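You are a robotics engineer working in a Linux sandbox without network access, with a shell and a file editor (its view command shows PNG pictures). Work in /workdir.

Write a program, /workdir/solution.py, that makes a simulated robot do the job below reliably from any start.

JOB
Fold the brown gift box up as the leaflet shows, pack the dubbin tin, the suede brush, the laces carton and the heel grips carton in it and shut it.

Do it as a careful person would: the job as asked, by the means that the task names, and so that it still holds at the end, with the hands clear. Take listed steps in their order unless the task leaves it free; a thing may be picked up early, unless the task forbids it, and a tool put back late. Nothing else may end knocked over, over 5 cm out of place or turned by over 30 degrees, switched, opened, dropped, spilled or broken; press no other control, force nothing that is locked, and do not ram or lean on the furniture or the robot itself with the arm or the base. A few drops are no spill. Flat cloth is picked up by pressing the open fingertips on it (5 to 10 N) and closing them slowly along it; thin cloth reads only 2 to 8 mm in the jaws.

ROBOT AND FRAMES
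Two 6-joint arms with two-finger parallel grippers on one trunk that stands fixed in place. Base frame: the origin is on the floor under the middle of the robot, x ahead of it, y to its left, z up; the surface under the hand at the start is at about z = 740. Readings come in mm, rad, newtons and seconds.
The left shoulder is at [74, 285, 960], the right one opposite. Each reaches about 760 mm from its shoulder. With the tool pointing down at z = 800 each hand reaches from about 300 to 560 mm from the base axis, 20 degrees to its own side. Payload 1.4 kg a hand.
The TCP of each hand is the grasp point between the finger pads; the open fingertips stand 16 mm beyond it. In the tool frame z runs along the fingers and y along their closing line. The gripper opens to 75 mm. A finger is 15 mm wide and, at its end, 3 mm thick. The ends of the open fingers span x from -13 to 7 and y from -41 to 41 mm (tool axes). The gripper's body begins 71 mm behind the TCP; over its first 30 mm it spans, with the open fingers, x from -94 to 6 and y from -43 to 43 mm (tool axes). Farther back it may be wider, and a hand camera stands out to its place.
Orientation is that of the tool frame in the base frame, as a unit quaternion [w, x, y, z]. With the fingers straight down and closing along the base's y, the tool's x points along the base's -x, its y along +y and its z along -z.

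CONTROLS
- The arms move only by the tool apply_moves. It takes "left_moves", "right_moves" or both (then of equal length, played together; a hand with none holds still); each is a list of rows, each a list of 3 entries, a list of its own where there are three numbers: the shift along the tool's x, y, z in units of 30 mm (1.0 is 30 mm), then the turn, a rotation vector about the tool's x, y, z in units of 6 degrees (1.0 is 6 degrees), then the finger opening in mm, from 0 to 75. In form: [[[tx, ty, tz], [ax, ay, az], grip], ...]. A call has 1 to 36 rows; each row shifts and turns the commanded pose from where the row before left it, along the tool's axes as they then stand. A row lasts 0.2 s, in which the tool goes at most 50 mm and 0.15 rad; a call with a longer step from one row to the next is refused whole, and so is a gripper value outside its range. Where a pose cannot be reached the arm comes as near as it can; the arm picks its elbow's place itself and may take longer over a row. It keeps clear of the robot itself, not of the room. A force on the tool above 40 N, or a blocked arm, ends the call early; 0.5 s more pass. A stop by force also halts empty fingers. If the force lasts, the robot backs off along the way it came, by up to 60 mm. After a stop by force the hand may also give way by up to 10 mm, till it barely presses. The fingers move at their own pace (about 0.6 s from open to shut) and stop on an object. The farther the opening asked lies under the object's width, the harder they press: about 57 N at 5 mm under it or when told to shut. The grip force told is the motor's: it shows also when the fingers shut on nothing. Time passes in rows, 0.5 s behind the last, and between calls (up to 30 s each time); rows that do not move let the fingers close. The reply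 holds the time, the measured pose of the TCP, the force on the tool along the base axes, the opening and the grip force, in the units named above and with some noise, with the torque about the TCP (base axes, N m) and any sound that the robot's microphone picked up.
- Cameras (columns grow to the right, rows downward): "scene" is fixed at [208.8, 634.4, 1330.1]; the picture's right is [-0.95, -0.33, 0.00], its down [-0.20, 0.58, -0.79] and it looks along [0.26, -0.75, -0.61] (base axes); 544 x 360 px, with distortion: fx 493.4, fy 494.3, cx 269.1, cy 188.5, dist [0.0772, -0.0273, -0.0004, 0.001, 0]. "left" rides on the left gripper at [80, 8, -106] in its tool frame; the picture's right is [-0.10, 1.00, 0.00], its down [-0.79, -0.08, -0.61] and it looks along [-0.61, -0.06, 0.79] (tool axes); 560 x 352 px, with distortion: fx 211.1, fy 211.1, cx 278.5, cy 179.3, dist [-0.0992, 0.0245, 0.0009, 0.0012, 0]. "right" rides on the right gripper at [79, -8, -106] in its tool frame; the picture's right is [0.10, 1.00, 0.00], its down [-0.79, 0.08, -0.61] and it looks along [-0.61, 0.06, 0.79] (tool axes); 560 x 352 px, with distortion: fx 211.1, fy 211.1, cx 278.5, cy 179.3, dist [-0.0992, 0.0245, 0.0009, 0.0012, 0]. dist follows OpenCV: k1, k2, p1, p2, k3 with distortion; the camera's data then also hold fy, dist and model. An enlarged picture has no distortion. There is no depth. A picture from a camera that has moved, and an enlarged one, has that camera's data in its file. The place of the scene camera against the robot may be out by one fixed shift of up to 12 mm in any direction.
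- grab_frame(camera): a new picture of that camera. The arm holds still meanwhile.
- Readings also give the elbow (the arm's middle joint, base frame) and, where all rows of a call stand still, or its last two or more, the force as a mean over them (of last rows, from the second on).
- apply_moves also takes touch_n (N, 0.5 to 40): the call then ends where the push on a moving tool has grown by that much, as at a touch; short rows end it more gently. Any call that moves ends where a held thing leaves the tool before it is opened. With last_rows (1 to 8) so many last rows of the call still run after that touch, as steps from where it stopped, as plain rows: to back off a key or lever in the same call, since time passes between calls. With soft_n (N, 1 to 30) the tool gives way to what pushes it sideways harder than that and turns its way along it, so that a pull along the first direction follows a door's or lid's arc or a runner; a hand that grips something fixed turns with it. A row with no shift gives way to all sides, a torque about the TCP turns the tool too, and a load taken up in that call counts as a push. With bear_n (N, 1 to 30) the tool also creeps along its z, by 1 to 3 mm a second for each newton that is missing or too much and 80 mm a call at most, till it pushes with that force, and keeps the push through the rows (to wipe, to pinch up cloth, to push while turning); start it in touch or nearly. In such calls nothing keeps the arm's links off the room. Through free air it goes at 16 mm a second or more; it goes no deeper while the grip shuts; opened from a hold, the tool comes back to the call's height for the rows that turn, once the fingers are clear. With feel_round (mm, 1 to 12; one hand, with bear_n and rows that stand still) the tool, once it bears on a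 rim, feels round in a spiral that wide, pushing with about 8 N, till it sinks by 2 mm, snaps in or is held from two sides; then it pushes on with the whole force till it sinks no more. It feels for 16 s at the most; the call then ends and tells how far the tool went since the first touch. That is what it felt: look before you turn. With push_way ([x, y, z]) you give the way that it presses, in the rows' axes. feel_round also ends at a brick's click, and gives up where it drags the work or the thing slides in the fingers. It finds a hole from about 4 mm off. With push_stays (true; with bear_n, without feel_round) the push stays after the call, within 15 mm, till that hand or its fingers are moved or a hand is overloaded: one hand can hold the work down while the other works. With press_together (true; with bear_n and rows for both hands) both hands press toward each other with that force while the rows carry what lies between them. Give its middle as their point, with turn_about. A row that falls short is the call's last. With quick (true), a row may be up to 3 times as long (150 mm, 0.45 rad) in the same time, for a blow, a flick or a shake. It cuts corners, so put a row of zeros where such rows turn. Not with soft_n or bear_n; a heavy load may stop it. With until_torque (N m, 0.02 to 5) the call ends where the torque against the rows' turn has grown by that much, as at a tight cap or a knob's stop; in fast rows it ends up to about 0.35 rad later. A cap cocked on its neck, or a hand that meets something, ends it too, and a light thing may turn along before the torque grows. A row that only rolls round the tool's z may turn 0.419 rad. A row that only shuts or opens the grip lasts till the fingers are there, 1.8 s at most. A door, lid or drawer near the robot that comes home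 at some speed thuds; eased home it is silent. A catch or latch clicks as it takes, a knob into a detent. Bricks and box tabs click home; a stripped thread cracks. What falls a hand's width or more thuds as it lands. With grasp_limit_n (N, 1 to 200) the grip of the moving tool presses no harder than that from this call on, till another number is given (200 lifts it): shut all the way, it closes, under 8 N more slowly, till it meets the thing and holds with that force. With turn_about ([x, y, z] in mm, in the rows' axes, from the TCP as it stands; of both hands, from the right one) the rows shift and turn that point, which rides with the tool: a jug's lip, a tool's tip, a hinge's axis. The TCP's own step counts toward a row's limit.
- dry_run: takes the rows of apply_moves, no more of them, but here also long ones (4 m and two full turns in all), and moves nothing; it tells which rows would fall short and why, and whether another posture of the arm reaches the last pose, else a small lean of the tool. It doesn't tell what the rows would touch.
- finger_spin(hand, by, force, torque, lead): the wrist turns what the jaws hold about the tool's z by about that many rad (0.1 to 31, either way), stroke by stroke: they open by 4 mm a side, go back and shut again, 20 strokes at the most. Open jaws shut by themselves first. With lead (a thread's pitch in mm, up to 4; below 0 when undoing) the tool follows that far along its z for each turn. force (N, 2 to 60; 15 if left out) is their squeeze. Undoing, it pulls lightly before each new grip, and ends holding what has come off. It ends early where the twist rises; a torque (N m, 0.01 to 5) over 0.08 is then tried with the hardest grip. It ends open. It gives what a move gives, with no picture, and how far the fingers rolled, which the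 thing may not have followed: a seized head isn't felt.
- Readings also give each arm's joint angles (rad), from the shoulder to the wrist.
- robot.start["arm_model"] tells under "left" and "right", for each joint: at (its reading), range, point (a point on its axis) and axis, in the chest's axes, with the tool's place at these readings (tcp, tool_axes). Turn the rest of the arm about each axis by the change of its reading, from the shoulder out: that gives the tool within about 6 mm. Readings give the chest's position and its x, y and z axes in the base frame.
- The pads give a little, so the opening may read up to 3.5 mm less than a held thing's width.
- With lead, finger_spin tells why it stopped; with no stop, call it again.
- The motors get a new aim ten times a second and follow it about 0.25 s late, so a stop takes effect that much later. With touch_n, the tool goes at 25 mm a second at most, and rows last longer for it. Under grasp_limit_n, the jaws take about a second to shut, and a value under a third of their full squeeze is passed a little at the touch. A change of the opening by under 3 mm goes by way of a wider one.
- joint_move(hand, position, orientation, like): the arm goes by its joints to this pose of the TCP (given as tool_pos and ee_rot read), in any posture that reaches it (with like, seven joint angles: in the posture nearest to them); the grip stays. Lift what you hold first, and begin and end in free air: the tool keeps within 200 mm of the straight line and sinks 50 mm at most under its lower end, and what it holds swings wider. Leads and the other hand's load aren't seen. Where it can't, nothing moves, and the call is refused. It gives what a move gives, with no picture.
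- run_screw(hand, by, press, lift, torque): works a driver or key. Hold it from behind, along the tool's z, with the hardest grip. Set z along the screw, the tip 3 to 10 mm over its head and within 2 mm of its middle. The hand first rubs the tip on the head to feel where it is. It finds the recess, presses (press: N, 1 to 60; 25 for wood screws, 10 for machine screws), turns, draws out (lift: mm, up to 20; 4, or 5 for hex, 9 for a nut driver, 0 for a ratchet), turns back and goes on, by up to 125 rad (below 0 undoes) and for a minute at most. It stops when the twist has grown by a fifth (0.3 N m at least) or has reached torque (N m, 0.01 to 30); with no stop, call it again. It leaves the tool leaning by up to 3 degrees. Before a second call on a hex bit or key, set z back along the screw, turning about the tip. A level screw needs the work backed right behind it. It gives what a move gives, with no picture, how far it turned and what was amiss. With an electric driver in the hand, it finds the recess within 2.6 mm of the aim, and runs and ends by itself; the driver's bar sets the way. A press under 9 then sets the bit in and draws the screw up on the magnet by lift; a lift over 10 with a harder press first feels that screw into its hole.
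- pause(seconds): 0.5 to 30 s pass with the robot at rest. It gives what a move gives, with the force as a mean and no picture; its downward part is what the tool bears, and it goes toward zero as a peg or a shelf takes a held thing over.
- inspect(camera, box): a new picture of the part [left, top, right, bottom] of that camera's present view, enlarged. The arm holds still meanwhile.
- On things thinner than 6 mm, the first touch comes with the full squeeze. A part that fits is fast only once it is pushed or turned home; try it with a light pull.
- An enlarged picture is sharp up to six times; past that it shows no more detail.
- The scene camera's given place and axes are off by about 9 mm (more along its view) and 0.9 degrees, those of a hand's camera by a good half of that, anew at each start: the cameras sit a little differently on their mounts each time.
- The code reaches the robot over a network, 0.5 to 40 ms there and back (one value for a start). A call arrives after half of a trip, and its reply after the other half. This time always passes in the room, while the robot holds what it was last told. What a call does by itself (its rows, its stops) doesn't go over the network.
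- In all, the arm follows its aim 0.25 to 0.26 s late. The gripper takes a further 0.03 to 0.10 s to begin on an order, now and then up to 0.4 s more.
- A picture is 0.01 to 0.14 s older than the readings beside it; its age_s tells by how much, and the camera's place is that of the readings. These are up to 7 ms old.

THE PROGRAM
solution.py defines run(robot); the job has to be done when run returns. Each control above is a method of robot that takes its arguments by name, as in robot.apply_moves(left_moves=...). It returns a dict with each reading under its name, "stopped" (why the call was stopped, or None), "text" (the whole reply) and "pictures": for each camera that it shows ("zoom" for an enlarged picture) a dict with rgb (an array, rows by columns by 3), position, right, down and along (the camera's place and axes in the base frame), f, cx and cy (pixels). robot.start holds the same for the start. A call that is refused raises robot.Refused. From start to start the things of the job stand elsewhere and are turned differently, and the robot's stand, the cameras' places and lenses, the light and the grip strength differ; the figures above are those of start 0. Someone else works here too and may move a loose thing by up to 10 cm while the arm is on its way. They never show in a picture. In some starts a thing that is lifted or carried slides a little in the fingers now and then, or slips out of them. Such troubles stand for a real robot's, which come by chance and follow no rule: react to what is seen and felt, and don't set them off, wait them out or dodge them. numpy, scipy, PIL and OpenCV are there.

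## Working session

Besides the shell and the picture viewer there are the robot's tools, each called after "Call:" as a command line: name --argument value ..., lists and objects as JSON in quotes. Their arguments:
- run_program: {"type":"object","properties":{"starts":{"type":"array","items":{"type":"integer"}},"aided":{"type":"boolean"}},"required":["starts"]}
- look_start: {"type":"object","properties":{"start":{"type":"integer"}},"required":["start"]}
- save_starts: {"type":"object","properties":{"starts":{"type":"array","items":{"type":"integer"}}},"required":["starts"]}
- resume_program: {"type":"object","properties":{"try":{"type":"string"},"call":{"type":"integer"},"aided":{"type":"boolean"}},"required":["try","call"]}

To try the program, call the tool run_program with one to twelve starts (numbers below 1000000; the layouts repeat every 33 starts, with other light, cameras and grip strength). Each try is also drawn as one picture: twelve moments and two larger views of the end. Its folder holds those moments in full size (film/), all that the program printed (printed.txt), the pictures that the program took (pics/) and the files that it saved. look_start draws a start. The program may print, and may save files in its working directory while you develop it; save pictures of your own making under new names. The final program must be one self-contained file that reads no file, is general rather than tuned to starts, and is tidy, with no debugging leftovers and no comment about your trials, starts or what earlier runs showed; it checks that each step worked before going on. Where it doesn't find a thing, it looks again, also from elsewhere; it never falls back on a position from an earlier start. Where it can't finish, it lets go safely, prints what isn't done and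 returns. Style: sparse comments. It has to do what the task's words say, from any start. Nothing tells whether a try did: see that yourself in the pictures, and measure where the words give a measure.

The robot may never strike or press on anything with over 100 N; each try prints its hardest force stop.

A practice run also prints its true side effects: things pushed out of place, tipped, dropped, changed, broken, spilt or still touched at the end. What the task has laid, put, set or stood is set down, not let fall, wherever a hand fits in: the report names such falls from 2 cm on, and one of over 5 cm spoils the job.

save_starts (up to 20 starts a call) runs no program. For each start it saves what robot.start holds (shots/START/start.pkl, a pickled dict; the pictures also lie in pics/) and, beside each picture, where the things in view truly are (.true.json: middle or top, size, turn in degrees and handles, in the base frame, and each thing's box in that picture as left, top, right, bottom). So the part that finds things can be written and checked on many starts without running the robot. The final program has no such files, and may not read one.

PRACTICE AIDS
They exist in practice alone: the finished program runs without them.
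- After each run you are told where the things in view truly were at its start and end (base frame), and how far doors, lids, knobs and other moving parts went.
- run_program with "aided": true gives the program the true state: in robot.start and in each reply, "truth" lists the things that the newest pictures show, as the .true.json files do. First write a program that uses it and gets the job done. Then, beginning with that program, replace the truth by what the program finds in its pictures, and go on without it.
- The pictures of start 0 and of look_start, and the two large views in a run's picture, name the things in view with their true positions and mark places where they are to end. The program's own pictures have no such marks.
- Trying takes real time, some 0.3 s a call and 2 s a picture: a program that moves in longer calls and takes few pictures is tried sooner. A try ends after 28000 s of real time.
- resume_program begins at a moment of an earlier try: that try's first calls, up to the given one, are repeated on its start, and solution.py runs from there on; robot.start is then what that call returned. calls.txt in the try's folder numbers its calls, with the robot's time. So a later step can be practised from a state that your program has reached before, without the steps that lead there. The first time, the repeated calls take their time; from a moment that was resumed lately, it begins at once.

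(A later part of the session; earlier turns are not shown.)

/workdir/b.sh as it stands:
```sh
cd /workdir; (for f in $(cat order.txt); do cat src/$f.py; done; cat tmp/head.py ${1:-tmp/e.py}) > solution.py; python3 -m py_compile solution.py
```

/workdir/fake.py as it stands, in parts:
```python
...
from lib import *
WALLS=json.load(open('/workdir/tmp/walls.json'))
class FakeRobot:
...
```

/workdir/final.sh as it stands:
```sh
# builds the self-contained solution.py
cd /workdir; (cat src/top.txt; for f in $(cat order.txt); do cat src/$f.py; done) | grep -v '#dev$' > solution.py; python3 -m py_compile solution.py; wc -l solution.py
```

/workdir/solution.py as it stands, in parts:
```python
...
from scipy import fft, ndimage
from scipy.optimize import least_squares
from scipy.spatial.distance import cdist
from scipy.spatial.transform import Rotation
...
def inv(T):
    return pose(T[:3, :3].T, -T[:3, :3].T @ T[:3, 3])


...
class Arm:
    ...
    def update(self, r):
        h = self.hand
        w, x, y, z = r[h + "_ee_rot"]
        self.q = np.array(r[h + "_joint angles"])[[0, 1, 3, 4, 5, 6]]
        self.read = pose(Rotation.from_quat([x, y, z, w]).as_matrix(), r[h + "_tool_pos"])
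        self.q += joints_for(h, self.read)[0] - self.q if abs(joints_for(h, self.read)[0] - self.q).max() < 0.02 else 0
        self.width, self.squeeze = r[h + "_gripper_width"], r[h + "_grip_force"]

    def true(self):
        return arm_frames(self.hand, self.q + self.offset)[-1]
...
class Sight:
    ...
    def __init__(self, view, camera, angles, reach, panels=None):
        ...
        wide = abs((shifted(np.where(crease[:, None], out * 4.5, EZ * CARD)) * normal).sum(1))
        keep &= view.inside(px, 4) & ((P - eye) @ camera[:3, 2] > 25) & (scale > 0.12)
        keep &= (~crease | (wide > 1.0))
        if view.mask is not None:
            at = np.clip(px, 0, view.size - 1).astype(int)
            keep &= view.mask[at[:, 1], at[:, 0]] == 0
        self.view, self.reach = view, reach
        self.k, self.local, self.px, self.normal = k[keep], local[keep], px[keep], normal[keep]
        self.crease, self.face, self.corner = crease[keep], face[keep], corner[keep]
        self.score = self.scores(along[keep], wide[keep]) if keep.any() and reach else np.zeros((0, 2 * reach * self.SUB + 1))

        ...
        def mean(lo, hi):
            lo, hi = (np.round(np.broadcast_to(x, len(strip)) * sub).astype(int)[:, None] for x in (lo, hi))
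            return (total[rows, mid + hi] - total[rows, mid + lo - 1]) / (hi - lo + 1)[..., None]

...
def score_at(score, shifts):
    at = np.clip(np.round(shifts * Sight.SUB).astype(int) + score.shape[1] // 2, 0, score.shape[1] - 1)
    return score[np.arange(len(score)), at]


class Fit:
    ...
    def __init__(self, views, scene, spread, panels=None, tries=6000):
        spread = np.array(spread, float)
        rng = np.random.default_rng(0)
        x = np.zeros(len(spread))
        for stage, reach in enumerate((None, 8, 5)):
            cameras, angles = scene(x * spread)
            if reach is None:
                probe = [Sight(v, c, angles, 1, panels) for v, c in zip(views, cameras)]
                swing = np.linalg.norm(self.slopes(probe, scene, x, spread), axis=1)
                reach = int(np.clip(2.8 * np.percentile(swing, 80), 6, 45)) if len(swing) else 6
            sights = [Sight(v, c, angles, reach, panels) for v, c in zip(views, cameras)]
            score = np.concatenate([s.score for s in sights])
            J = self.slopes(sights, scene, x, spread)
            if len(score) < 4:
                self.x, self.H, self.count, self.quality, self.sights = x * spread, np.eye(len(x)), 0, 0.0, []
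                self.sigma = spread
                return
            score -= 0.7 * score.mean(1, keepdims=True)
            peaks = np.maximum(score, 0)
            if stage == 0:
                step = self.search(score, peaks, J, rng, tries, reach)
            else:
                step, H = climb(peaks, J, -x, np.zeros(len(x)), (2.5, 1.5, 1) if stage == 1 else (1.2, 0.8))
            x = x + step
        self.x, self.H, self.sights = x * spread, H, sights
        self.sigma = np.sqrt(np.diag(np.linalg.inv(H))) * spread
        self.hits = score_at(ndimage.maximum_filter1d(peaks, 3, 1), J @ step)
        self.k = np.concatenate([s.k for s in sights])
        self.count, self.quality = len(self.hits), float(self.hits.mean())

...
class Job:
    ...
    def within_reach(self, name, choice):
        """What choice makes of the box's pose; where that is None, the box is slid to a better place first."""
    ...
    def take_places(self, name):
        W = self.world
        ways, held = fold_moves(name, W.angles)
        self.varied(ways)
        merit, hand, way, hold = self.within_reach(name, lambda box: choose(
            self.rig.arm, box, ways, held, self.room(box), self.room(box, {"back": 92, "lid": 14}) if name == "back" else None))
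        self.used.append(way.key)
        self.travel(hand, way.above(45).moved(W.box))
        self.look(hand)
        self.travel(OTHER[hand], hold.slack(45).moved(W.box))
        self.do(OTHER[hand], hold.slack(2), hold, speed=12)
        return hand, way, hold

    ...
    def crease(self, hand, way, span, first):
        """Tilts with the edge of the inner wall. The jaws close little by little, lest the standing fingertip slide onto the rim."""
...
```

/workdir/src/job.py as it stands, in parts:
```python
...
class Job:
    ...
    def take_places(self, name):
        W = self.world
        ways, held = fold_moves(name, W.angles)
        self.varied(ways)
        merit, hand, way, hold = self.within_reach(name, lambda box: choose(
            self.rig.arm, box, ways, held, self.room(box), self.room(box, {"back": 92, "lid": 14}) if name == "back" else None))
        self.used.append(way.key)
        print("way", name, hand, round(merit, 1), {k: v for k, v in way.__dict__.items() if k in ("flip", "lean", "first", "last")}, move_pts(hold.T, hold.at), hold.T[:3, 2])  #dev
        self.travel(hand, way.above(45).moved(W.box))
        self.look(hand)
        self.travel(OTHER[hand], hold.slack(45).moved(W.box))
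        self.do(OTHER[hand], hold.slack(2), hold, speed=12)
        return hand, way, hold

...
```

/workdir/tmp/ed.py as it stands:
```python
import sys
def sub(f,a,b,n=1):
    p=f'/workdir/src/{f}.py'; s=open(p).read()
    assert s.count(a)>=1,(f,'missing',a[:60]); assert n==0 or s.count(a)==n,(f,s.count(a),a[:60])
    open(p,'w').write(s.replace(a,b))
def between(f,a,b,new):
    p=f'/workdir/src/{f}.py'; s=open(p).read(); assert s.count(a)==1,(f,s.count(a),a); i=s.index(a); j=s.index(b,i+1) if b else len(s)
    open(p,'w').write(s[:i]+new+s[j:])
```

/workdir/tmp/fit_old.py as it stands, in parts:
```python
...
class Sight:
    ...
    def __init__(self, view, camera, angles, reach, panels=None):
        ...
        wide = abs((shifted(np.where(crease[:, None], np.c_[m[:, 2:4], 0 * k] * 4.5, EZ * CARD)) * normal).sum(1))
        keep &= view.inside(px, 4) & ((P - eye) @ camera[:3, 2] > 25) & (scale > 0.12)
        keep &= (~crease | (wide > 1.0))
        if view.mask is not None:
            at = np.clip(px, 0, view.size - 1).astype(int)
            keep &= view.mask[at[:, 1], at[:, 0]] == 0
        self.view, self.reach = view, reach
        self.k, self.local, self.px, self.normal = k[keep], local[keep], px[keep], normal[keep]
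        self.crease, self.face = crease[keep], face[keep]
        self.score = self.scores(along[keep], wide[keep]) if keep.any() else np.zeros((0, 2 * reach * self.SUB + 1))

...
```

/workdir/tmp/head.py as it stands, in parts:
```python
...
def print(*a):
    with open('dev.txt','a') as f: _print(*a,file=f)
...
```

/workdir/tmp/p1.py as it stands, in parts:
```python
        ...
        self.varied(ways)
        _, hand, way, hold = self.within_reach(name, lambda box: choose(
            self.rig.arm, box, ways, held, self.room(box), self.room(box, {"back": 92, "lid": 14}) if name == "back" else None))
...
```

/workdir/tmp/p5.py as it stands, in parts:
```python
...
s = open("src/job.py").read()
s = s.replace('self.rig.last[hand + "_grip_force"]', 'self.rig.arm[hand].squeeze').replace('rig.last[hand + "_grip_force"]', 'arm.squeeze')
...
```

```bash
cd /workdir; cat > tmp/p6.py <<'EOF'
from ed import *
sub("fit", "self.crease, self.face, self.corner = crease[keep], face[keep], corner[keep]", "self.crease, self.face = crease[keep], face[keep]")
sub("fit", """self.x, self.H, self.count, self.quality, self.sights = x * spread, np.eye(len(x)), 0, 0.0, []
                self.sigma = spread
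""", """self.x, self.H, self.count, self.quality = x * spread, np.eye(len(x)), 0, 0.0
""")
sub("fit", """        self.x, self.H, self.sights = x * spread, H, sights
        self.sigma = np.sqrt(np.diag(np.linalg.inv(H))) * spread
""", """        self.x, self.H = x * spread, H
""")
sub("kin", "from scipy.optimize import least_squares\n", "")
sub("job", "        merit, hand, way, hold = self.within_reach(", "        _, hand, way, hold = self.within_reach(")
sub("job", 'print("way", name, hand, round(merit, 1),', 'print("way", name, hand,')
sub("motion", '''r[h + "_grip_force"]
''', '''r[h + "_grip_force"]
        self.force = np.array(r[h + "_ft_force"])  #dev
''')
EOF
./py tmp/p6.py; sh final.sh; ./py tmp/lint.py; grep -n "corner" solution.py | head -12 | cut -c1-150; grep -n "self\.hits\|\.hits\|self\.k\b\|fit\.k\b" solution.py | cut -c1-140; cat tmp/f1.py | head -30 | cut -c1-160
```

```text
2471 solution.py
undefined set()
unused defs ['run']
unused attrs set()
unused consts set()
self attrs never set set()
long lines 1 151
494:    """Where the hand's own fingers and body, and the corners of what it holds, stand in its picture."""
530:        corner = abs(bent) > 0.45
531:        crease, face = (child >= 0) & ~corner, (child < 0) & (facing > 0.12)
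539:        off = np.where(corner[:, None], off, np.c_[0 * above, np.sign(above) * ~face])
891:    """Likely places of the item between two corners of the table, as (value, place), the best first."""
1086:    """What stands in the way of an arm: card, blocks (pose, corners), the table and the trunk."""
1644:        return ([(np.eye(4), np.array(corners, float)) for corners in around]
1664:            corners = [first, *vias, goal]
1665:            path = [s for a, b in zip(corners, corners[1:]) for s in by_joints(hand, a, b, 3 if item else 5)]
2290:        spot, corners = inv(W.box) @ B, move_pts(inv(grasp.T), list(product(*(item.bounds + [[-4], [4]]).T)))
2292:            if not W.take(hand, W.picture(hand, corners)):
565:        self.k, self.local, self.px, self.normal = k[keep], local[keep], px[keep], normal[keep]
603:        P = np.einsum("nij,nj->ni", all_panel_poses(angles)[self.k], self.local)[:, :3]
669:        self.hits = score_at(ndimage.maximum_filter1d(peaks, 3, 1), J @ step)
670:        self.k = np.concatenate([s.k for s in sights])
671:        self.count, self.quality = len(self.hits), float(self.hits.mean())
from fake import *
import io,contextlib,traceback
from multiprocessing import Pool
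def one(s):
    J=fake_job(s); W=J.world; out=io.StringIO(); t=time.time(); stage='survey'; mer=[]
    with contextlib.redirect_stdout(out):
      try:
        J.survey()
        for sd in(1,-1):
            stage='side'; h,w=J.one_way(('side',sd),lever_moves(('side',sd))); J.travel(h,w.set_for(0).stand(-2,75,up=55).moved(W.box)); W.expect(('side',sd),86
        stage='shift'; J.shift_box(J.work)
        if 'short' not in sys.argv:
          for n in(('front ear',1),('front ear',-1),('back ear',-1),('back ear',1)): stage=n; J.fold_ear(n)
          stage='pry'; h,w=J.one_way('rim',lever_moves('rim')); J.travel(h,w.set_for(0).stand(-2,75,up=55).moved(W.box)); W.expect('rim',14); stage='front'; J.f
          for n,a in((('wing',1),88),(('wing',-1),88),('flap',54)):
            stage=n; h,w=J.one_way(n,lever_moves(n)); J.travel(h,w.set_for(0).stand(-2,75,up=55).moved(W.box)); W.expect(n,a)
          stage='back'; J.fold_back()
        else:
          for k,v in FOLDED.items(): W.expect(k,v)
        for n in ITEMS: stage=n; J.pack(n)
        stage='shut'; J.shut(); stage='ok'
      except Trouble as e: stage=f'{stage}: {e} '+str([f.name+str(f.lineno) for f in traceback.extract_tb(e.__traceback__)])
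    txt=out.getvalue(); open(f'tmp/fake/{s}.txt','w').write(txt)
    return f"{s} {stage} t={time.time()-t:.0f} sides {[l.split()[3] for l in txt.split(chr(10)) if l.startswith('way (') and 'side' in l]} picks {txt.count('car
if __name__=='__main__':
    os.makedirs('tmp/fake',exist_ok=True)
    for l in Pool(2).imap(one,[int(a) for a in sys.argv[1:] if a.isdigit()] or range(33)): print(l,flush=True)
```

```bash
cd /workdir; ./py - <<'EOF'
import sys; sys.path.insert(0,'/workdir/tmp')
from ed import *
sub("fit", """        self.hits = score_at(ndimage.maximum_filter1d(peaks, 3, 1), J @ step)
        self.k = np.concatenate([s.k for s in sights])
        self.count, self.quality = len(self.hits), float(self.hits.mean())
""", """        hits = score_at(ndimage.maximum_filter1d(peaks, 3, 1), J @ step)
        self.count, self.quality = len(hits), float(hits.mean())
""")
EOF
grep -n "\.hits\|fit\.k\b" src/*.py tmp/head.py | cut -c1-120; sh b.sh; timeout 200 ./py tmp/f1.py 8 0 2>&1 | tail -5 | cut -c1-250; sh final.sh; ./py tmp/lint.py; rm -rf src_v9; cp -r src src_v9; cp solution.py final_v9.py
```

```text
8 ('back ear', 1): the ('back ear', 1) has sprung back ['one13', 'fold_ear500'] t=6 sides ['1.9', '8.0'] picks 2 shifts 1 work [440.  10. -98.] bounds [ 310.  -441.1] [772.3 318. ]
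0 ok t=14 sides ['10.0', '10.0'] picks 5 shifts 1 work [405.  10. -98.] bounds [ 179.2 -438. ] [649.6 318. ]
2470 solution.py
undefined set()
unused defs ['run']
unused attrs set()
unused consts set()
self attrs never set set()
long lines 1 151
```

Call:
run_program --starts '[201,202,203,204,205,206,207,208,209,210]'

```text
start 201: the program ran to its end; ended at 1423 s after 667 calls; force stops 1, the hardest at 40 N; side effects: none; picture: runs/085_start201/film.png
truly, at the start (base frame, mm): brown gift box middle [437.0, -162.0, 741.0], turned -68.0 degrees; dubbin tin middle [456.0, 93.0, 751.0], turned 79.0 degrees; brown gift box inside top [439.0, -161.0, 743.0], turned -68.0 degrees; suede brush middle [573.0, 135.0, 753.0], turned 148.0 degrees; laces carton middle [389.0, -449.0, 749.0], turned 77.0 degrees; heel grips carton middle [566.0, -340.0, 749.0], turned -28.0 degrees; skate wheel middle [342.0, 357.0, 776.0], turned 0.0 degrees; skate wheel middle [342.0, 277.0, 776.0], turned 0.0 degrees; brown gift box inner wall middle [309.0, -214.0, 741.0], turned to 0.0 degrees (shut 90.0, open 0.0); brown gift box wall top middle [332.0, -205.0, 741.0], turned to -0.0 degrees (shut 90.0, open 0.0); brown gift box front wall middle [355.0, -196.0, 741.0], turned to -0.0 degrees (shut 90.0, open 0.0); brown gift box right front ear middle [400.0, -310.0, 741.0], turned to -0.0 degrees (shut 90.0, open 0.0); blue barrel cushion middle [423.0, 372.0, 754.0], turned -90.0 degrees; yellow cone cushion middle [423.0, 317.0, 754.0], turned -90.0 degrees; thumb nut middle [423.0, 262.0, 756.0], turned -90.0 degrees; brown gift box right side middle [484.0, -276.0, 741.0], turned to 0.0 degrees (shut 90.0, open 0.0)
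truly, at the end (base frame, mm): brown gift box middle [415.0, -30.0, 741.0], turned 172.0 degrees; dubbin tin middle [363.0, 2.0, 754.0], turned 44.0 degrees; brown gift box inside top [415.0, -32.0, 743.0], turned 172.0 degrees; suede brush middle [451.0, 0.0, 756.0], turned 170.0 degrees; laces carton middle [364.0, -53.0, 752.0], turned 172.0 degrees; heel grips carton middle [451.0, -64.0, 752.0], turned -7.0 degrees; skate wheel middle [342.0, 277.0, 776.0], turned 0.0 degrees; yellow cone cushion middle [423.0, 317.0, 754.0], turned -90.0 degrees; blue barrel cushion middle [423.0, 372.0, 754.0], turned -90.0 degrees; thumb nut middle [423.0, 262.0, 756.0], turned -90.0 degrees; parts board middle [463.0, 317.0, 759.0], turned -90.0 degrees; cushion washer middle [488.0, 317.0, 760.0], turned -90.0 degrees; cushion washer middle [488.0, 372.0, 760.0], turned -90.0 degrees; toe stop middle [485.0, 262.0, 769.0], turned -90.0 degrees; brown gift box right back ear middle [329.0, -83.0, 763.0], turned to 89.2 degrees (shut 90.0, open 0.0); brown gift box back wall middle [405.0, -98.0, 763.0], turned to 86.2 degrees (shut 90.0, open 0.0)
truly, parts that move: brown gift box inner wall turns from 90 (shut) to 0 (open) degrees: 0 at the start, 0 to 110.5 on the way, 88.4 at the end; brown gift box wall top turns from 90 (shut) to 0 (open) degrees: -0 at the start, -0.4 to 106.2 on the way, 90.6 at the end; brown gift box front wall turns from 90 (shut) to 0 (open) degrees: -0 at the start, -0.9 to 105.2 on the way, 89.3 at the end; brown gift box right front ear turns from 90 (shut) to 0 (open) degrees: -0 at the start, -13.4 to 158 on the way, 89.5 at the end; brown gift box right side turns from 90 (shut) to 0 (open) degrees: 0 at the start, 0 to 140.7 on the way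, 89.1 at the end; brown gift box back wall turns from 90 (shut) to 0 (open) degrees: -0 at the start, -0.5 to 90.6 on the way, 86.2 at the end; brown gift box right back ear turns from 90 (shut) to 0 (open) degrees: 0 at the start, -13.4 to 143.1 on the way, 89.2 at the end; brown gift box left side turns from 90 (shut) to 0 (open) degrees: 0 at the start, 0 to 139.8 on the way, 89.1 at the end
The box is folded, packed and shut.

start 202: the program ran to its end; ended at 1342 s after 649 calls; force stops 0; side effects: none; picture: runs/085_start202/film.png
truly, at the start (base frame, mm): brown gift box middle [369.0, -44.0, 741.0], turned -91.0 degrees; dubbin tin middle [432.0, 230.0, 751.0], turned 20.0 degrees; brown gift box inside top [370.0, -44.0, 743.0], turned -91.0 degrees; suede brush middle [327.0, 188.0, 753.0], turned 8.0 degrees; laces carton middle [494.0, -262.0, 749.0], turned 38.0 degrees; heel grips carton middle [277.0, -295.0, 749.0], turned 24.0 degrees; brown gift box left front ear middle [280.0, 80.0, 741.0], turned to -0.0 degrees (shut 90.0, open 0.0); brown gift box right side middle [366.0, -168.0, 741.0], turned to 0.0 degrees (shut 90.0, open 0.0); brown gift box left side middle [371.0, 79.0, 741.0], turned to 0.0 degrees (shut 90.0, open 0.0); brown gift box right front ear middle [275.0, -165.0, 741.0], turned to -0.0 degrees (shut 90.0, open 0.0); brown gift box right back ear middle [455.0, -169.0, 741.0], turned to 0.0 degrees (shut 90.0, open 0.0); brown gift box left back ear middle [460.0, 77.0, 741.0], turned to 0.0 degrees (shut 90.0, open 0.0); brown gift box front wall middle [279.0, -43.0, 741.0], turned to -0.0 degrees (shut 90.0, open 0.0); brown gift box wall top middle [255.0, -42.0, 741.0], turned to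 -0.0 degrees (shut 90.0, open 0.0); brown gift box inner wall middle [230.0, -41.0, 741.0], turned to 0.0 degrees (shut 90.0, open 0.0); brown gift box back wall middle [458.0, -46.0, 741.0], turned to -0.0 degrees (shut 90.0, open 0.0)
truly, at the end (base frame, mm): brown gift box middle [401.0, 52.0, 741.0], turned 168.0 degrees; dubbin tin middle [352.0, 85.0, 754.0], turned -23.0 degrees; brown gift box inside top [401.0, 50.0, 743.0], turned 168.0 degrees; suede brush middle [451.0, 71.0, 756.0], turned -13.0 degrees; laces carton middle [354.0, 27.0, 752.0], turned -13.0 degrees; heel grips carton middle [432.0, 13.0, 752.0], turned -12.0 degrees; skate wheel middle [292.0, 377.0, 776.0], turned 0.0 degrees; thumb nut middle [373.0, 362.0, 756.0], turned -90.0 degrees; yellow cone cushion middle [373.0, 417.0, 754.0], turned -90.0 degrees; toe stop middle [435.0, 362.0, 769.0], turned -90.0 degrees; parts board middle [413.0, 417.0, 759.0], turned -90.0 degrees; cushion washer middle [438.0, 417.0, 760.0], turned -90.0 degrees; brown gift box right front ear middle [342.0, 130.0, 763.0], turned to 89.5 degrees (shut 90.0, open 0.0); cushion washer middle [438.0, 472.0, 760.0], turned -90.0 degrees; brown gift box right side middle [302.0, 73.0, 763.0], turned to 89.6 degrees (shut 90.0, open 0.0); brown gift box right lid wing middle [305.0, 67.0, 766.0], turned to 87.8 degrees (shut 90.0, open 0.0)
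truly, parts that move: brown gift box left front ear turns from 90 (shut) to 0 (open) degrees: -0 at the start, -8.6 to 138.7 on the way, 89.5 at the end; brown gift box right side turns from 90 (shut) to 0 (open) degrees: 0 at the start, 0 to 138.8 on the way, 89.6 at the end; brown gift box left side turns from 90 (shut) to 0 (open) degrees: 0 at the start, 0 to 138.9 on the way, 89.6 at the end; brown gift box right front ear turns from 90 (shut) to 0 (open) degrees: -0 at the start, -7.8 to 141.4 on the way, 89.5 at the end; brown gift box right back ear turns from 90 (shut) to 0 (open) degrees: 0 at the start, -7.8 to 142.6 on the way, 89.4 at the end; brown gift box left back ear turns from 90 (shut) to 0 (open) degrees: 0 at the start, -8.6 to 140.7 on the way, 89.4 at the end; brown gift box front wall turns from 90 (shut) to 0 (open) degrees: -0 at the start, -1.7 to 96.7 on the way, 89.3 at the end; brown gift box wall top turns from 90 (shut) to 0 (open) degrees: -0 at the start, -0.1 to 97.8 on the way, 89.8 at the end
The box is folded, packed and shut.

start 203: the program ran to its end; ended at 917 s after 465 calls; force stops 1, the hardest at 40 N; side effects: none; picture: runs/085_start203/film.png
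truly, at the start (base frame, mm): brown gift box middle [339.0, -106.0, 741.0], turned -96.0 degrees; dubbin tin middle [208.0, 100.0, 751.0], turned 80.0 degrees; brown gift box inside top [341.0, -106.0, 743.0], turned -96.0 degrees; suede brush middle [339.0, 124.0, 753.0], turned -13.0 degrees; laces carton middle [310.0, -318.0, 749.0], turned -164.0 degrees; heel grips carton middle [412.0, -336.0, 749.0], turned 19.0 degrees; brown gift box left front ear middle [262.0, 26.0, 741.0], turned to -0.0 degrees (shut 90.0, open 0.0); brown gift box right side middle [326.0, -229.0, 741.0], turned to 0.0 degrees (shut 90.0, open 0.0); brown gift box left side middle [352.0, 16.0, 741.0], turned to 0.0 degrees (shut 90.0, open 0.0); brown gift box right back ear middle [414.0, -238.0, 741.0], turned to 0.0 degrees (shut 90.0, open 0.0); brown gift box right front ear middle [235.0, -219.0, 741.0], turned to -0.0 degrees (shut 90.0, open 0.0); brown gift box front wall middle [250.0, -97.0, 741.0], turned to -0.0 degrees (shut 90.0, open 0.0); brown gift box wall top middle [225.0, -94.0, 741.0], turned to -0.0 degrees (shut 90.0, open 0.0); brown gift box inner wall middle [201.0, -91.0, 741.0], turned to 0.0 degrees (shut 90.0, open 0.0); brown gift box right lid wing middle [502.0, -238.0, 741.0], turned to 0.0 degrees (shut 90.0, open 0.0); brown gift box left back ear middle [440.0, 6.0, 741.0], turned to 0.0 degrees (shut 90.0, open 0.0)
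truly, at the end (base frame, mm): brown gift box middle [422.0, -32.0, 741.0], turned 171.0 degrees; dubbin tin middle [208.0, 100.0, 751.0], turned 80.0 degrees; brown gift box inside top [422.0, -34.0, 743.0], turned 171.0 degrees; suede brush middle [426.0, 185.0, 753.0], turned -1.0 degrees; laces carton middle [426.0, -397.0, 749.0], turned -180.0 degrees; heel grips carton middle [525.0, -368.0, 749.0], turned 0.0 degrees; skate wheel middle [242.0, 327.0, 776.0], turned 0.0 degrees; skate wheel middle [242.0, 407.0, 776.0], turned 0.0 degrees; thumb nut middle [323.0, 312.0, 756.0], turned -90.0 degrees; yellow cone cushion middle [323.0, 367.0, 754.0], turned -90.0 degrees; blue barrel cushion middle [323.0, 422.0, 754.0], turned -90.0 degrees; toe stop middle [385.0, 312.0, 769.0], turned -90.0 degrees; parts board middle [363.0, 367.0, 759.0], turned -90.0 degrees; cushion washer middle [388.0, 367.0, 760.0], turned -90.0 degrees; cushion washer middle [388.0, 422.0, 760.0], turned -90.0 degrees; brown gift box lid flap middle [384.0, -281.0, 759.0], turned to 0.4 degrees (shut 90.0, open 0.0)
truly, parts that move: brown gift box left front ear turns from 90 (shut) to 0 (open) degrees: -0 at the start, -13.9 to 170.9 on the way, 98.3 at the end; brown gift box right side turns from 90 (shut) to 0 (open) degrees: 0 at the start, 0 to 140.7 on the way, 84.3 at the end; brown gift box left side turns from 90 (shut) to 0 (open) degrees: 0 at the start, 0 to 141 on the way, 68.3 at the end; brown gift box right back ear turns from 90 (shut) to 0 (open) degrees: 0 at the start, -13.3 to 142.8 on the way, 84.2 at the end; brown gift box right front ear turns from 90 (shut) to 0 (open) degrees: -0 at the start, -13.4 to 170.9 on the way, 98.5 at the end; brown gift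 box front wall turns from 90 (shut) to 0 (open) degrees: -0 at the start, -3.4 to 105.1 on the way, 58.5 at the end; brown gift box wall top turns from 90 (shut) to 0 (open) degrees: -0 at the start, -0.4 to 143.4 on the way, 85.2 at the end; brown gift box inner wall turns from 90 (shut) to 0 (open) degrees: 0 at the start, 0 to 17.1 on the way, 4.7 at the end
Could not roll the front wall over: the box does not look as it should.
Could not roll the front wall over: the box does not look as it should.
Could not roll the front wall over: the box does not look as it should.
Could not roll the front wall over: the box does not look as it should.
Could not roll the front wall over: the box does not look as it should.
Could not roll the front wall over: the box does not look as it should.
Could not roll the front wall over: the box does not look as it should.
Could not roll the front wall over: the box does not look as it should.
Not done: roll the front wall over; fold the left wing up; fold the right wing up; fold the flap up; fold the back wall up; pack the laces carton; pack the heel grips carton; pack the suede brush; pack the dubbin tin; shut the lid

start 204: the program ran to its end; ended at 1424 s after 667 calls; force stops 2, the hardest at 40 N; side effects: none; picture: runs/085_start204/film.png
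truly, at the start (base frame, mm): brown gift box middle [420.0, -76.0, 741.0], turned -69.0 degrees; dubbin tin middle [352.0, 140.0, 751.0], turned -108.0 degrees; brown gift box inside top [422.0, -75.0, 743.0], turned -69.0 degrees; suede brush middle [625.0, 228.0, 753.0], turned 65.0 degrees; laces carton middle [377.0, -354.0, 749.0], turned 65.0 degrees; heel grips carton middle [508.0, -269.0, 749.0], turned 80.0 degrees; brown gift box left side middle [375.0, 39.0, 741.0], turned to 0.0 degrees (shut 90.0, open 0.0); brown gift box left front ear middle [290.0, 5.0, 741.0], turned to -0.0 degrees (shut 90.0, open 0.0); brown gift box left back ear middle [458.0, 71.0, 741.0], turned to 0.0 degrees (shut 90.0, open 0.0); brown gift box right front ear middle [380.0, -224.0, 741.0], turned to -0.0 degrees (shut 90.0, open 0.0); brown gift box front wall middle [337.0, -109.0, 741.0], turned to -0.0 degrees (shut 90.0, open 0.0); brown gift box inner wall middle [291.0, -127.0, 741.0], turned to 0.0 degrees (shut 90.0, open 0.0); brown gift box wall top middle [314.0, -118.0, 741.0], turned to -0.0 degrees (shut 90.0, open 0.0); brown gift box left lid wing middle [543.0, 93.0, 741.0], turned to 0.0 degrees (shut 90.0, open 0.0); brown gift box back wall middle [503.0, -43.0, 741.0], turned to -0.0 degrees (shut 90.0, open 0.0); brown gift box right side middle [465.0, -191.0, 741.0], turned to 0.0 degrees (shut 90.0, open 0.0)
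truly, at the end (base frame, mm): brown gift box middle [428.0, 32.0, 741.0], turned 169.0 degrees; dubbin tin middle [376.0, 62.0, 754.0], turned -117.0 degrees; brown gift box inside top [428.0, 30.0, 743.0], turned 169.0 degrees; suede brush middle [466.0, 58.0, 756.0], turned -11.0 degrees; laces carton middle [379.0, 6.0, 752.0], turned 169.0 degrees; skate wheel middle [342.0, 377.0, 776.0], turned 0.0 degrees; thumb nut middle [423.0, 362.0, 756.0], turned -90.0 degrees; yellow cone cushion middle [423.0, 417.0, 754.0], turned -90.0 degrees; toe stop middle [485.0, 362.0, 769.0], turned -90.0 degrees; parts board middle [463.0, 417.0, 759.0], turned -90.0 degrees; cushion washer middle [488.0, 417.0, 760.0], turned -90.0 degrees; brown gift box right front ear middle [367.0, 109.0, 763.0], turned to 89.5 degrees (shut 90.0, open 0.0); brown gift box right side middle [328.0, 51.0, 763.0], turned to 89.8 degrees (shut 90.0, open 0.0); brown gift box right lid wing middle [332.0, 45.0, 765.0], turned to 89.5 degrees (shut 90.0, open 0.0); brown gift box wall top middle [440.0, 95.0, 785.0], turned to 89.8 degrees (shut 90.0, open 0.0); brown gift box front wall middle [441.0, 98.0, 763.0], turned to 89.3 degrees (shut 90.0, open 0.0)
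truly, parts that move: brown gift box left side turns from 90 (shut) to 0 (open) degrees: 0 at the start, 0 to 142.1 on the way, 89.8 at the end; brown gift box left front ear turns from 90 (shut) to 0 (open) degrees: -0 at the start, -17.6 to 138.6 on the way, 89.5 at the end; brown gift box left back ear turns from 90 (shut) to 0 (open) degrees: 0 at the start, -17.5 to 140 on the way, 89.4 at the end; brown gift box right front ear turns from 90 (shut) to 0 (open) degrees: -0 at the start, -10.3 to 141.4 on the way, 89.5 at the end; brown gift box front wall turns from 90 (shut) to 0 (open) degrees: -0 at the start, -6.4 to 95.2 on the way, 89.3 at the end; brown gift box inner wall turns from 90 (shut) to 0 (open) degrees: 0 at the start, -1.4 to 108.7 on the way, 89.4 at the end; brown gift box wall top turns from 90 (shut) to 0 (open) degrees: -0 at the start, -0.2 to 98.2 on the way, 89.8 at the end; brown gift box left lid wing turns from 90 (shut) to 0 (open) degrees: 0 at the start, 0 to 148.4 on the way, 87.8 at the end
Could not fold the sides up: stopped (right hand): the force on the tool passed its limit at 40 N (the readings are fro.
Could not fold the left back ear in: the ('back ear', 1) has sprung back.
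The box is folded, packed and shut.

start 205: the program ran to its end; ended at 1490 s after 697 calls; force stops 1, the hardest at 40 N; side effects: none; picture: runs/085_start205/film.png
truly, at the start (base frame, mm): brown gift box middle [362.0, -134.0, 741.0], turned -78.0 degrees; dubbin tin middle [409.0, 100.0, 751.0], turned 60.0 degrees; brown gift box inside top [364.0, -133.0, 743.0], turned -78.0 degrees; suede brush middle [515.0, 109.0, 753.0], turned 62.0 degrees; laces carton middle [606.0, -323.0, 749.0], turned 5.0 degrees; heel grips carton middle [359.0, -376.0, 749.0], turned -166.0 degrees; blue barrel cushion middle [373.0, 422.0, 754.0], turned -90.0 degrees; skate wheel middle [292.0, 407.0, 776.0], turned 0.0 degrees; cushion washer middle [438.0, 422.0, 760.0], turned -90.0 degrees; yellow cone cushion middle [373.0, 367.0, 754.0], turned -90.0 degrees; cushion washer middle [438.0, 367.0, 760.0], turned -90.0 degrees; parts board middle [413.0, 367.0, 759.0], turned -90.0 degrees; toe stop middle [435.0, 312.0, 769.0], turned -90.0 degrees; skate wheel middle [292.0, 327.0, 776.0], turned 0.0 degrees; thumb nut middle [373.0, 312.0, 756.0], turned -90.0 degrees; red skate truck middle [514.0, 367.0, 771.0], turned -90.0 degrees
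truly, at the end (base frame, mm): brown gift box middle [404.0, 11.0, 741.0], turned 169.0 degrees; brown gift box inside top [403.0, 9.0, 743.0], turned 169.0 degrees; suede brush middle [452.0, 31.0, 756.0], turned -11.0 degrees; laces carton middle [349.0, -13.0, 752.0], turned -11.0 degrees; heel grips carton middle [437.0, -24.0, 752.0], turned 170.0 degrees; skate wheel middle [292.0, 327.0, 776.0], turned 0.0 degrees; skate wheel middle [292.0, 407.0, 776.0], turned 0.0 degrees; thumb nut middle [373.0, 312.0, 756.0], turned -90.0 degrees; yellow cone cushion middle [373.0, 367.0, 754.0], turned -90.0 degrees; blue barrel cushion middle [373.0, 422.0, 754.0], turned -90.0 degrees; toe stop middle [435.0, 312.0, 769.0], turned -90.0 degrees; parts board middle [413.0, 367.0, 759.0], turned -90.0 degrees; cushion washer middle [438.0, 367.0, 760.0], turned -90.0 degrees; cushion washer middle [438.0, 422.0, 760.0], turned -90.0 degrees; brown gift box right front ear middle [343.0, 88.0, 763.0], turned to 89.5 degrees (shut 90.0, open 0.0); red skate truck middle [514.0, 367.0, 771.0], turned -90.0 degrees
truly, parts that move: brown gift box right front ear turns from 90 (shut) to 0 (open) degrees: -0 at the start, -14.9 to 167.8 on the way, 89.5 at the end; brown gift box right side turns from 90 (shut) to 0 (open) degrees: 0 at the start, 0 to 141.4 on the way, 89.6 at the end; brown gift box right back ear turns from 90 (shut) to 0 (open) degrees: 0 at the start, -14.8 to 143.6 on the way, 89.3 at the end; brown gift box back wall turns from 90 (shut) to 0 (open) degrees: -0 at the start, -0.7 to 90.6 on the way, 86.3 at the end; brown gift box right lid wing turns from 90 (shut) to 0 (open) degrees: 0 at the start, 0 to 154.3 on the way, 89.8 at the end; brown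 gift box lid turns from 90 (shut) to 0 (open) degrees: -0 at the start, -0.7 to 90 on the way, 85.9 at the end; brown gift box left side turns from 90 (shut) to 0 (open) degrees: 0 at the start, 0 to 139.3 on the way, 89.6 at the end; brown gift box front wall turns from 90 (shut) to 0 (open) degrees: -0 at the start, -1.7 to 105.3 on the way, 89.3 at the end
The box is folded, packed and shut.

start 206: the program ran to its end; ended at 1268 s after 582 calls; force stops 0; side effects: none; picture: runs/085_start206/film.png
truly, at the start (base frame, mm): brown gift box middle [491.0, -52.0, 741.0], turned -114.0 degrees; dubbin tin middle [548.0, 264.0, 751.0], turned -113.0 degrees; brown gift box inside top [492.0, -52.0, 743.0], turned -114.0 degrees; suede brush middle [343.0, 126.0, 753.0], turned -96.0 degrees; laces carton middle [432.0, -267.0, 749.0], turned -87.0 degrees; heel grips carton middle [474.0, -380.0, 749.0], turned -24.0 degrees; brown gift box inner wall middle [364.0, 5.0, 741.0], turned to 0.0 degrees (shut 90.0, open 0.0); brown gift box wall top middle [386.0, -5.0, 741.0], turned to -0.0 degrees (shut 90.0, open 0.0); brown gift box right side middle [441.0, -164.0, 741.0], turned to 0.0 degrees (shut 90.0, open 0.0); brown gift box right front ear middle [357.0, -127.0, 741.0], turned to -0.0 degrees (shut 90.0, open 0.0); brown gift box front wall middle [409.0, -15.0, 741.0], turned to -0.0 degrees (shut 90.0, open 0.0); brown gift box left front ear middle [457.0, 98.0, 741.0], turned to -0.0 degrees (shut 90.0, open 0.0); brown gift box right back ear middle [522.0, -200.0, 741.0], turned to 0.0 degrees (shut 90.0, open 0.0); brown gift box left side middle [541.0, 61.0, 741.0], turned to 0.0 degrees (shut 90.0, open 0.0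); brown gift box right lid wing middle [606.0, -226.0, 741.0], turned to 0.0 degrees (shut 90.0, open 0.0); brown gift box back wall middle [572.0, -88.0, 741.0], turned to -0.0 degrees (shut 90.0, open 0.0)
truly, at the end (base frame, mm): brown gift box middle [414.0, 55.0, 741.0], turned 172.0 degrees; dubbin tin middle [361.0, 79.0, 754.0], turned -153.0 degrees; brown gift box inside top [414.0, 53.0, 743.0], turned 172.0 degrees; suede brush middle [459.0, 84.0, 756.0], turned -10.0 degrees; laces carton middle [365.0, 27.0, 752.0], turned 175.0 degrees; heel grips carton middle [447.0, 15.0, 752.0], turned -4.0 degrees; skate wheel middle [392.0, 377.0, 776.0], turned 0.0 degrees; skate wheel middle [392.0, 457.0, 776.0], turned 0.0 degrees; brown gift box right front ear middle [349.0, 129.0, 763.0], turned to 89.5 degrees (shut 90.0, open 0.0); thumb nut middle [473.0, 362.0, 756.0], turned -90.0 degrees; yellow cone cushion middle [473.0, 417.0, 754.0], turned -90.0 degrees; blue barrel cushion middle [473.0, 472.0, 754.0], turned -90.0 degrees; brown gift box right side middle [313.0, 69.0, 763.0], turned to 89.2 degrees (shut 90.0, open 0.0); brown gift box wall top middle [423.0, 119.0, 784.0], turned to 90.9 degrees (shut 90.0, open 0.0); brown gift box right lid wing middle [317.0, 64.0, 769.0], turned to 90.4 degrees (shut 90.0, open 0.0); brown gift box front wall middle [423.0, 122.0, 763.0], turned to 89.3 degrees (shut 90.0, open 0.0)
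truly, parts that move: brown gift box inner wall turns from 90 (shut) to 0 (open) degrees: 0 at the start, 0 to 109.9 on the way, 88.2 at the end; brown gift box wall top turns from 90 (shut) to 0 (open) degrees: -0 at the start, -0.5 to 98.3 on the way, 90.9 at the end; brown gift box right side turns from 90 (shut) to 0 (open) degrees: 0 at the start, 0 to 137.1 on the way, 89.2 at the end; brown gift box right front ear turns from 90 (shut) to 0 (open) degrees: -0 at the start, -5.6 to 143.1 on the way, 89.5 at the end; brown gift box front wall turns from 90 (shut) to 0 (open) degrees: -0 at the start, -1.4 to 98.5 on the way, 89.3 at the end; brown gift box left front ear turns from 90 (shut) to 0 (open) degrees: -0 at the start, -12.4 to 140 on the way, 89.5 at the end; brown gift box right back ear turns from 90 (shut) to 0 (open) degrees: 0 at the start, -5.6 to 143.5 on the way, 89.3 at the end; brown gift box left side turns from 90 (shut) to 0 (open) degrees: 0 at the start, 0 to 140.3 on the way, 89.2 at the end
The box is folded, packed and shut.

start 207: the program ran to its end; ended at 855 s after 425 calls; force stops 0; side effects: none; picture: runs/085_start207/film.png
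truly, at the start (base frame, mm): brown gift box middle [425.0, -47.0, 741.0], turned -100.0 degrees; dubbin tin middle [694.0, 100.0, 751.0], turned 32.0 degrees; brown gift box inside top [427.0, -48.0, 743.0], turned -100.0 degrees; suede brush middle [387.0, 214.0, 753.0], turned -109.0 degrees; laces carton middle [394.0, -270.0, 749.0], turned 88.0 degrees; heel grips carton middle [484.0, -351.0, 749.0], turned -156.0 degrees; brown gift box right front ear middle [313.0, -152.0, 741.0], turned to -0.0 degrees (shut 90.0, open 0.0); brown gift box right side middle [403.0, -168.0, 741.0], turned to 0.0 degrees (shut 90.0, open 0.0); brown gift box inner wall middle [289.0, -22.0, 741.0], turned to 0.0 degrees (shut 90.0, open 0.0); brown gift box wall top middle [313.0, -27.0, 741.0], turned to -0.0 degrees (shut 90.0, open 0.0); brown gift box left front ear middle [358.0, 90.0, 741.0], turned to -0.0 degrees (shut 90.0, open 0.0); brown gift box front wall middle [337.0, -31.0, 741.0], turned to -0.0 degrees (shut 90.0, open 0.0); brown gift box right back ear middle [490.0, -184.0, 741.0], turned to 0.0 degrees (shut 90.0, open 0.0); brown gift box left side middle [447.0, 74.0, 741.0], turned to 0.0 degrees (shut 90.0, open 0.0); brown gift box back wall middle [513.0, -63.0, 741.0], turned to -0.0 degrees (shut 90.0, open 0.0); brown gift box right lid wing middle [578.0, -190.0, 741.0], turned to 0.0 degrees (shut 90.0, open 0.0)
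truly, at the end (base frame, mm): brown gift box middle [409.0, 116.0, 741.0], turned 169.0 degrees; dubbin tin middle [694.0, 100.0, 751.0], turned 32.0 degrees; brown gift box inside top [409.0, 115.0, 743.0], turned 169.0 degrees; suede brush middle [420.0, 234.0, 753.0], turned -179.0 degrees; laces carton middle [396.0, -315.0, 749.0], turned 1.0 degrees; heel grips carton middle [484.0, -351.0, 749.0], turned -156.0 degrees; skate wheel middle [342.0, 377.0, 776.0], turned 0.0 degrees; skate wheel middle [342.0, 457.0, 776.0], turned 0.0 degrees; brown gift box right front ear middle [338.0, 193.0, 772.0], turned to 95.8 degrees (shut 90.0, open 0.0); thumb nut middle [423.0, 362.0, 756.0], turned -90.0 degrees; yellow cone cushion middle [423.0, 417.0, 754.0], turned -90.0 degrees; brown gift box right side middle [302.0, 137.0, 761.0], turned to 67.1 degrees (shut 90.0, open 0.0); brown gift box inner wall middle [423.0, 189.0, 794.0], turned to 6.5 degrees (shut 90.0, open 0.0); brown gift box wall top middle [427.0, 207.0, 777.0], turned to 82.1 degrees (shut 90.0, open 0.0); brown gift box front wall middle [425.0, 196.0, 758.0], turned to 50.7 degrees (shut 90.0, open 0.0); blue barrel cushion middle [423.0, 472.0, 754.0], turned -90.0 degrees
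truly, parts that move: brown gift box right front ear turns from 90 (shut) to 0 (open) degrees: -0 at the start, -10.5 to 166.4 on the way, 95.8 at the end; brown gift box right side turns from 90 (shut) to 0 (open) degrees: 0 at the start, 0 to 139.4 on the way, 67.1 at the end; brown gift box inner wall turns from 90 (shut) to 0 (open) degrees: 0 at the start, -0.5 to 17.5 on the way, 6.5 at the end; brown gift box wall top turns from 90 (shut) to 0 (open) degrees: -0 at the start, -0.2 to 140 on the way, 82.1 at the end; brown gift box left front ear turns from 90 (shut) to 0 (open) degrees: -0 at the start, -6.6 to 166.4 on the way, 95.8 at the end; brown gift box front wall turns from 90 (shut) to 0 (open) degrees: -0 at the start, -3.4 to 105.2 on the way, 50.7 at the end; brown gift box right back ear turns from 90 (shut) to 0 (open) degrees: 0 at the start, -10.5 to 142.8 on the way, 83.9 at the end; brown gift box left side turns from 90 (shut) to 0 (open) degrees: 0 at the start, 0 to 137.5 on the way, 66.8 at the end
Could not roll the front wall over: the box does not look as it should.
Could not roll the front wall over: the box is not to be seen.
Could not roll the front wall over: the box does not look as it should.
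Could not roll the front wall over: the box is not to be seen.
Could not roll the front wall over: the box does not look as it should.
Could not roll the front wall over: no way to take the suede brush.
Could not roll the front wall over: no way to take the suede brush.
Could not roll the front wall over: no way to take the suede brush.
Not done: roll the front wall over; fold the left wing up; fold the right wing up; fold the flap up; fold the back wall up; pack the laces carton; pack the heel grips carton; pack the suede brush; pack the dubbin tin; shut the lid

start 208: the program ran to its end; ended at 1545 s after 751 calls; force stops 0; side effects: none; picture: runs/085_start208/film.png
truly, at the start (base frame, mm): brown gift box middle [451.0, -93.0, 741.0], turned -107.0 degrees; dubbin tin middle [588.0, 233.0, 751.0], turned -174.0 degrees; brown gift box inside top [452.0, -94.0, 743.0], turned -107.0 degrees; suede brush middle [501.0, 173.0, 753.0], turned 59.0 degrees; laces carton middle [547.0, -423.0, 749.0], turned 158.0 degrees; heel grips carton middle [504.0, -334.0, 749.0], turned -52.0 degrees; skate wheel middle [392.0, 407.0, 776.0], turned 0.0 degrees; skate wheel middle [392.0, 327.0, 776.0], turned 0.0 degrees; brown gift box right front ear middle [328.0, -184.0, 741.0], turned to -0.0 degrees (shut 90.0, open 0.0); brown gift box right side middle [415.0, -211.0, 741.0], turned to 0.0 degrees (shut 90.0, open 0.0); brown gift box right back ear middle [500.0, -236.0, 741.0], turned to 0.0 degrees (shut 90.0, open 0.0); blue barrel cushion middle [473.0, 422.0, 754.0], turned -90.0 degrees; yellow cone cushion middle [473.0, 367.0, 754.0], turned -90.0 degrees; thumb nut middle [473.0, 312.0, 756.0], turned -90.0 degrees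; brown gift box front wall middle [365.0, -67.0, 741.0], turned to -0.0 degrees (shut 90.0, open 0.0); brown gift box wall top middle [341.0, -60.0, 741.0], turned to -0.0 degrees (shut 90.0, open 0.0)
truly, at the end (base frame, mm): brown gift box middle [448.0, -27.0, 741.0], turned 173.0 degrees; dubbin tin middle [402.0, -5.0, 754.0], turned -37.0 degrees; brown gift box inside top [448.0, -29.0, 743.0], turned 173.0 degrees; suede brush middle [500.0, -7.0, 756.0], turned 171.0 degrees; laces carton middle [401.0, -55.0, 752.0], turned 172.0 degrees; heel grips carton middle [482.0, -67.0, 752.0], turned -8.0 degrees; skate wheel middle [392.0, 327.0, 776.0], turned 0.0 degrees; thumb nut middle [473.0, 312.0, 756.0], turned -90.0 degrees; yellow cone cushion middle [473.0, 367.0, 754.0], turned -90.0 degrees; blue barrel cushion middle [473.0, 422.0, 754.0], turned -90.0 degrees; parts board middle [513.0, 367.0, 759.0], turned -90.0 degrees; brown gift box right back ear middle [364.0, -81.0, 763.0], turned to 89.4 degrees (shut 90.0, open 0.0); toe stop middle [535.0, 312.0, 769.0], turned -90.0 degrees; cushion washer middle [538.0, 367.0, 760.0], turned -90.0 degrees; cushion washer middle [538.0, 422.0, 760.0], turned -90.0 degrees; brown gift box back wall middle [440.0, -95.0, 763.0], turned to 87.5 degrees (shut 90.0, open 0.0)
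truly, parts that move: brown gift box right front ear turns from 90 (shut) to 0 (open) degrees: -0 at the start, -17.3 to 143.7 on the way, 89.5 at the end; brown gift box right side turns from 90 (shut) to 0 (open) degrees: 0 at the start, 0 to 142 on the way, 89.7 at the end; brown gift box right back ear turns from 90 (shut) to 0 (open) degrees: 0 at the start, -17.2 to 142.7 on the way, 89.4 at the end; brown gift box front wall turns from 90 (shut) to 0 (open) degrees: -0 at the start, -1.8 to 96.5 on the way, 89.3 at the end; brown gift box wall top turns from 90 (shut) to 0 (open) degrees: -0 at the start, -0.4 to 96.3 on the way, 89.5 at the end; brown gift box left front ear turns from 90 (shut) to 0 (open) degrees: -0 at the start, -18.5 to 130.2 on the way, 89.5 at the end; brown gift box back wall turns from 90 (shut) to 0 (open) degrees: -0 at the start, -0.6 to 90.6 on the way, 87.5 at the end; brown gift box right lid wing turns from 90 (shut) to 0 (open) degrees: 0 at the start, 0 to 157.7 on the way, 92.2 at the end
Could not fold the back wall up: the left hand cannot reach.
Could not fold the back wall up: the left hand cannot reach.
The box is folded, packed and shut.

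start 209: the program ran to its end; ended at 1330 s after 633 calls; force stops 1, the hardest at 40 N; side effects: none; picture: runs/085_start209/film.png
truly, at the start (base frame, mm): brown gift box middle [400.0, -72.0, 741.0], turned -73.0 degrees; dubbin tin middle [493.0, 233.0, 751.0], turned -117.0 degrees; brown gift box inside top [401.0, -71.0, 743.0], turned -73.0 degrees; suede brush middle [508.0, 144.0, 753.0], turned 1.0 degrees; laces carton middle [632.0, -300.0, 749.0], turned 87.0 degrees; heel grips carton middle [442.0, -303.0, 749.0], turned 159.0 degrees; brown gift box right front ear middle [348.0, -216.0, 741.0], turned to -0.0 degrees (shut 90.0, open 0.0); brown gift box right side middle [436.0, -189.0, 741.0], turned to 0.0 degrees (shut 90.0, open 0.0); brown gift box front wall middle [314.0, -98.0, 741.0], turned to -0.0 degrees (shut 90.0, open 0.0); brown gift box wall top middle [290.0, -105.0, 741.0], turned to -0.0 degrees (shut 90.0, open 0.0); brown gift box inner wall middle [267.0, -112.0, 741.0], turned to -0.0 degrees (shut 90.0, open 0.0); brown gift box left front ear middle [276.0, 19.0, 741.0], turned to -0.0 degrees (shut 90.0, open 0.0); brown gift box left side middle [364.0, 46.0, 741.0], turned to 0.0 degrees (shut 90.0, open 0.0); brown gift box right back ear middle [520.0, -163.0, 741.0], turned to 0.0 degrees (shut 90.0, open 0.0); brown gift box back wall middle [485.0, -45.0, 741.0], turned to -0.0 degrees (shut 90.0, open 0.0); brown gift box left back ear middle [449.0, 72.0, 741.0], turned to 0.0 degrees (shut 90.0, open 0.0)
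truly, at the end (base frame, mm): brown gift box middle [433.0, 44.0, 741.0], turned 170.0 degrees; dubbin tin middle [383.0, 68.0, 754.0], turned -157.0 degrees; brown gift box inside top [433.0, 42.0, 743.0], turned 170.0 degrees; suede brush middle [479.0, 62.0, 756.0], turned -10.0 degrees; laces carton middle [384.0, 19.0, 752.0], turned 172.0 degrees; heel grips carton middle [463.0, 8.0, 752.0], turned 172.0 degrees; skate wheel middle [342.0, 377.0, 776.0], turned 0.0 degrees; thumb nut middle [423.0, 362.0, 756.0], turned -90.0 degrees; yellow cone cushion middle [423.0, 417.0, 754.0], turned -90.0 degrees; blue barrel cushion middle [423.0, 472.0, 754.0], turned -90.0 degrees; toe stop middle [485.0, 362.0, 769.0], turned -90.0 degrees; parts board middle [463.0, 417.0, 759.0], turned -90.0 degrees; cushion washer middle [488.0, 417.0, 760.0], turned -90.0 degrees; brown gift box right front ear middle [371.0, 120.0, 763.0], turned to 89.5 degrees (shut 90.0, open 0.0); cushion washer middle [488.0, 472.0, 760.0], turned -90.0 degrees; brown gift box right side middle [333.0, 61.0, 763.0], turned to 89.6 degrees (shut 90.0, open 0.0)
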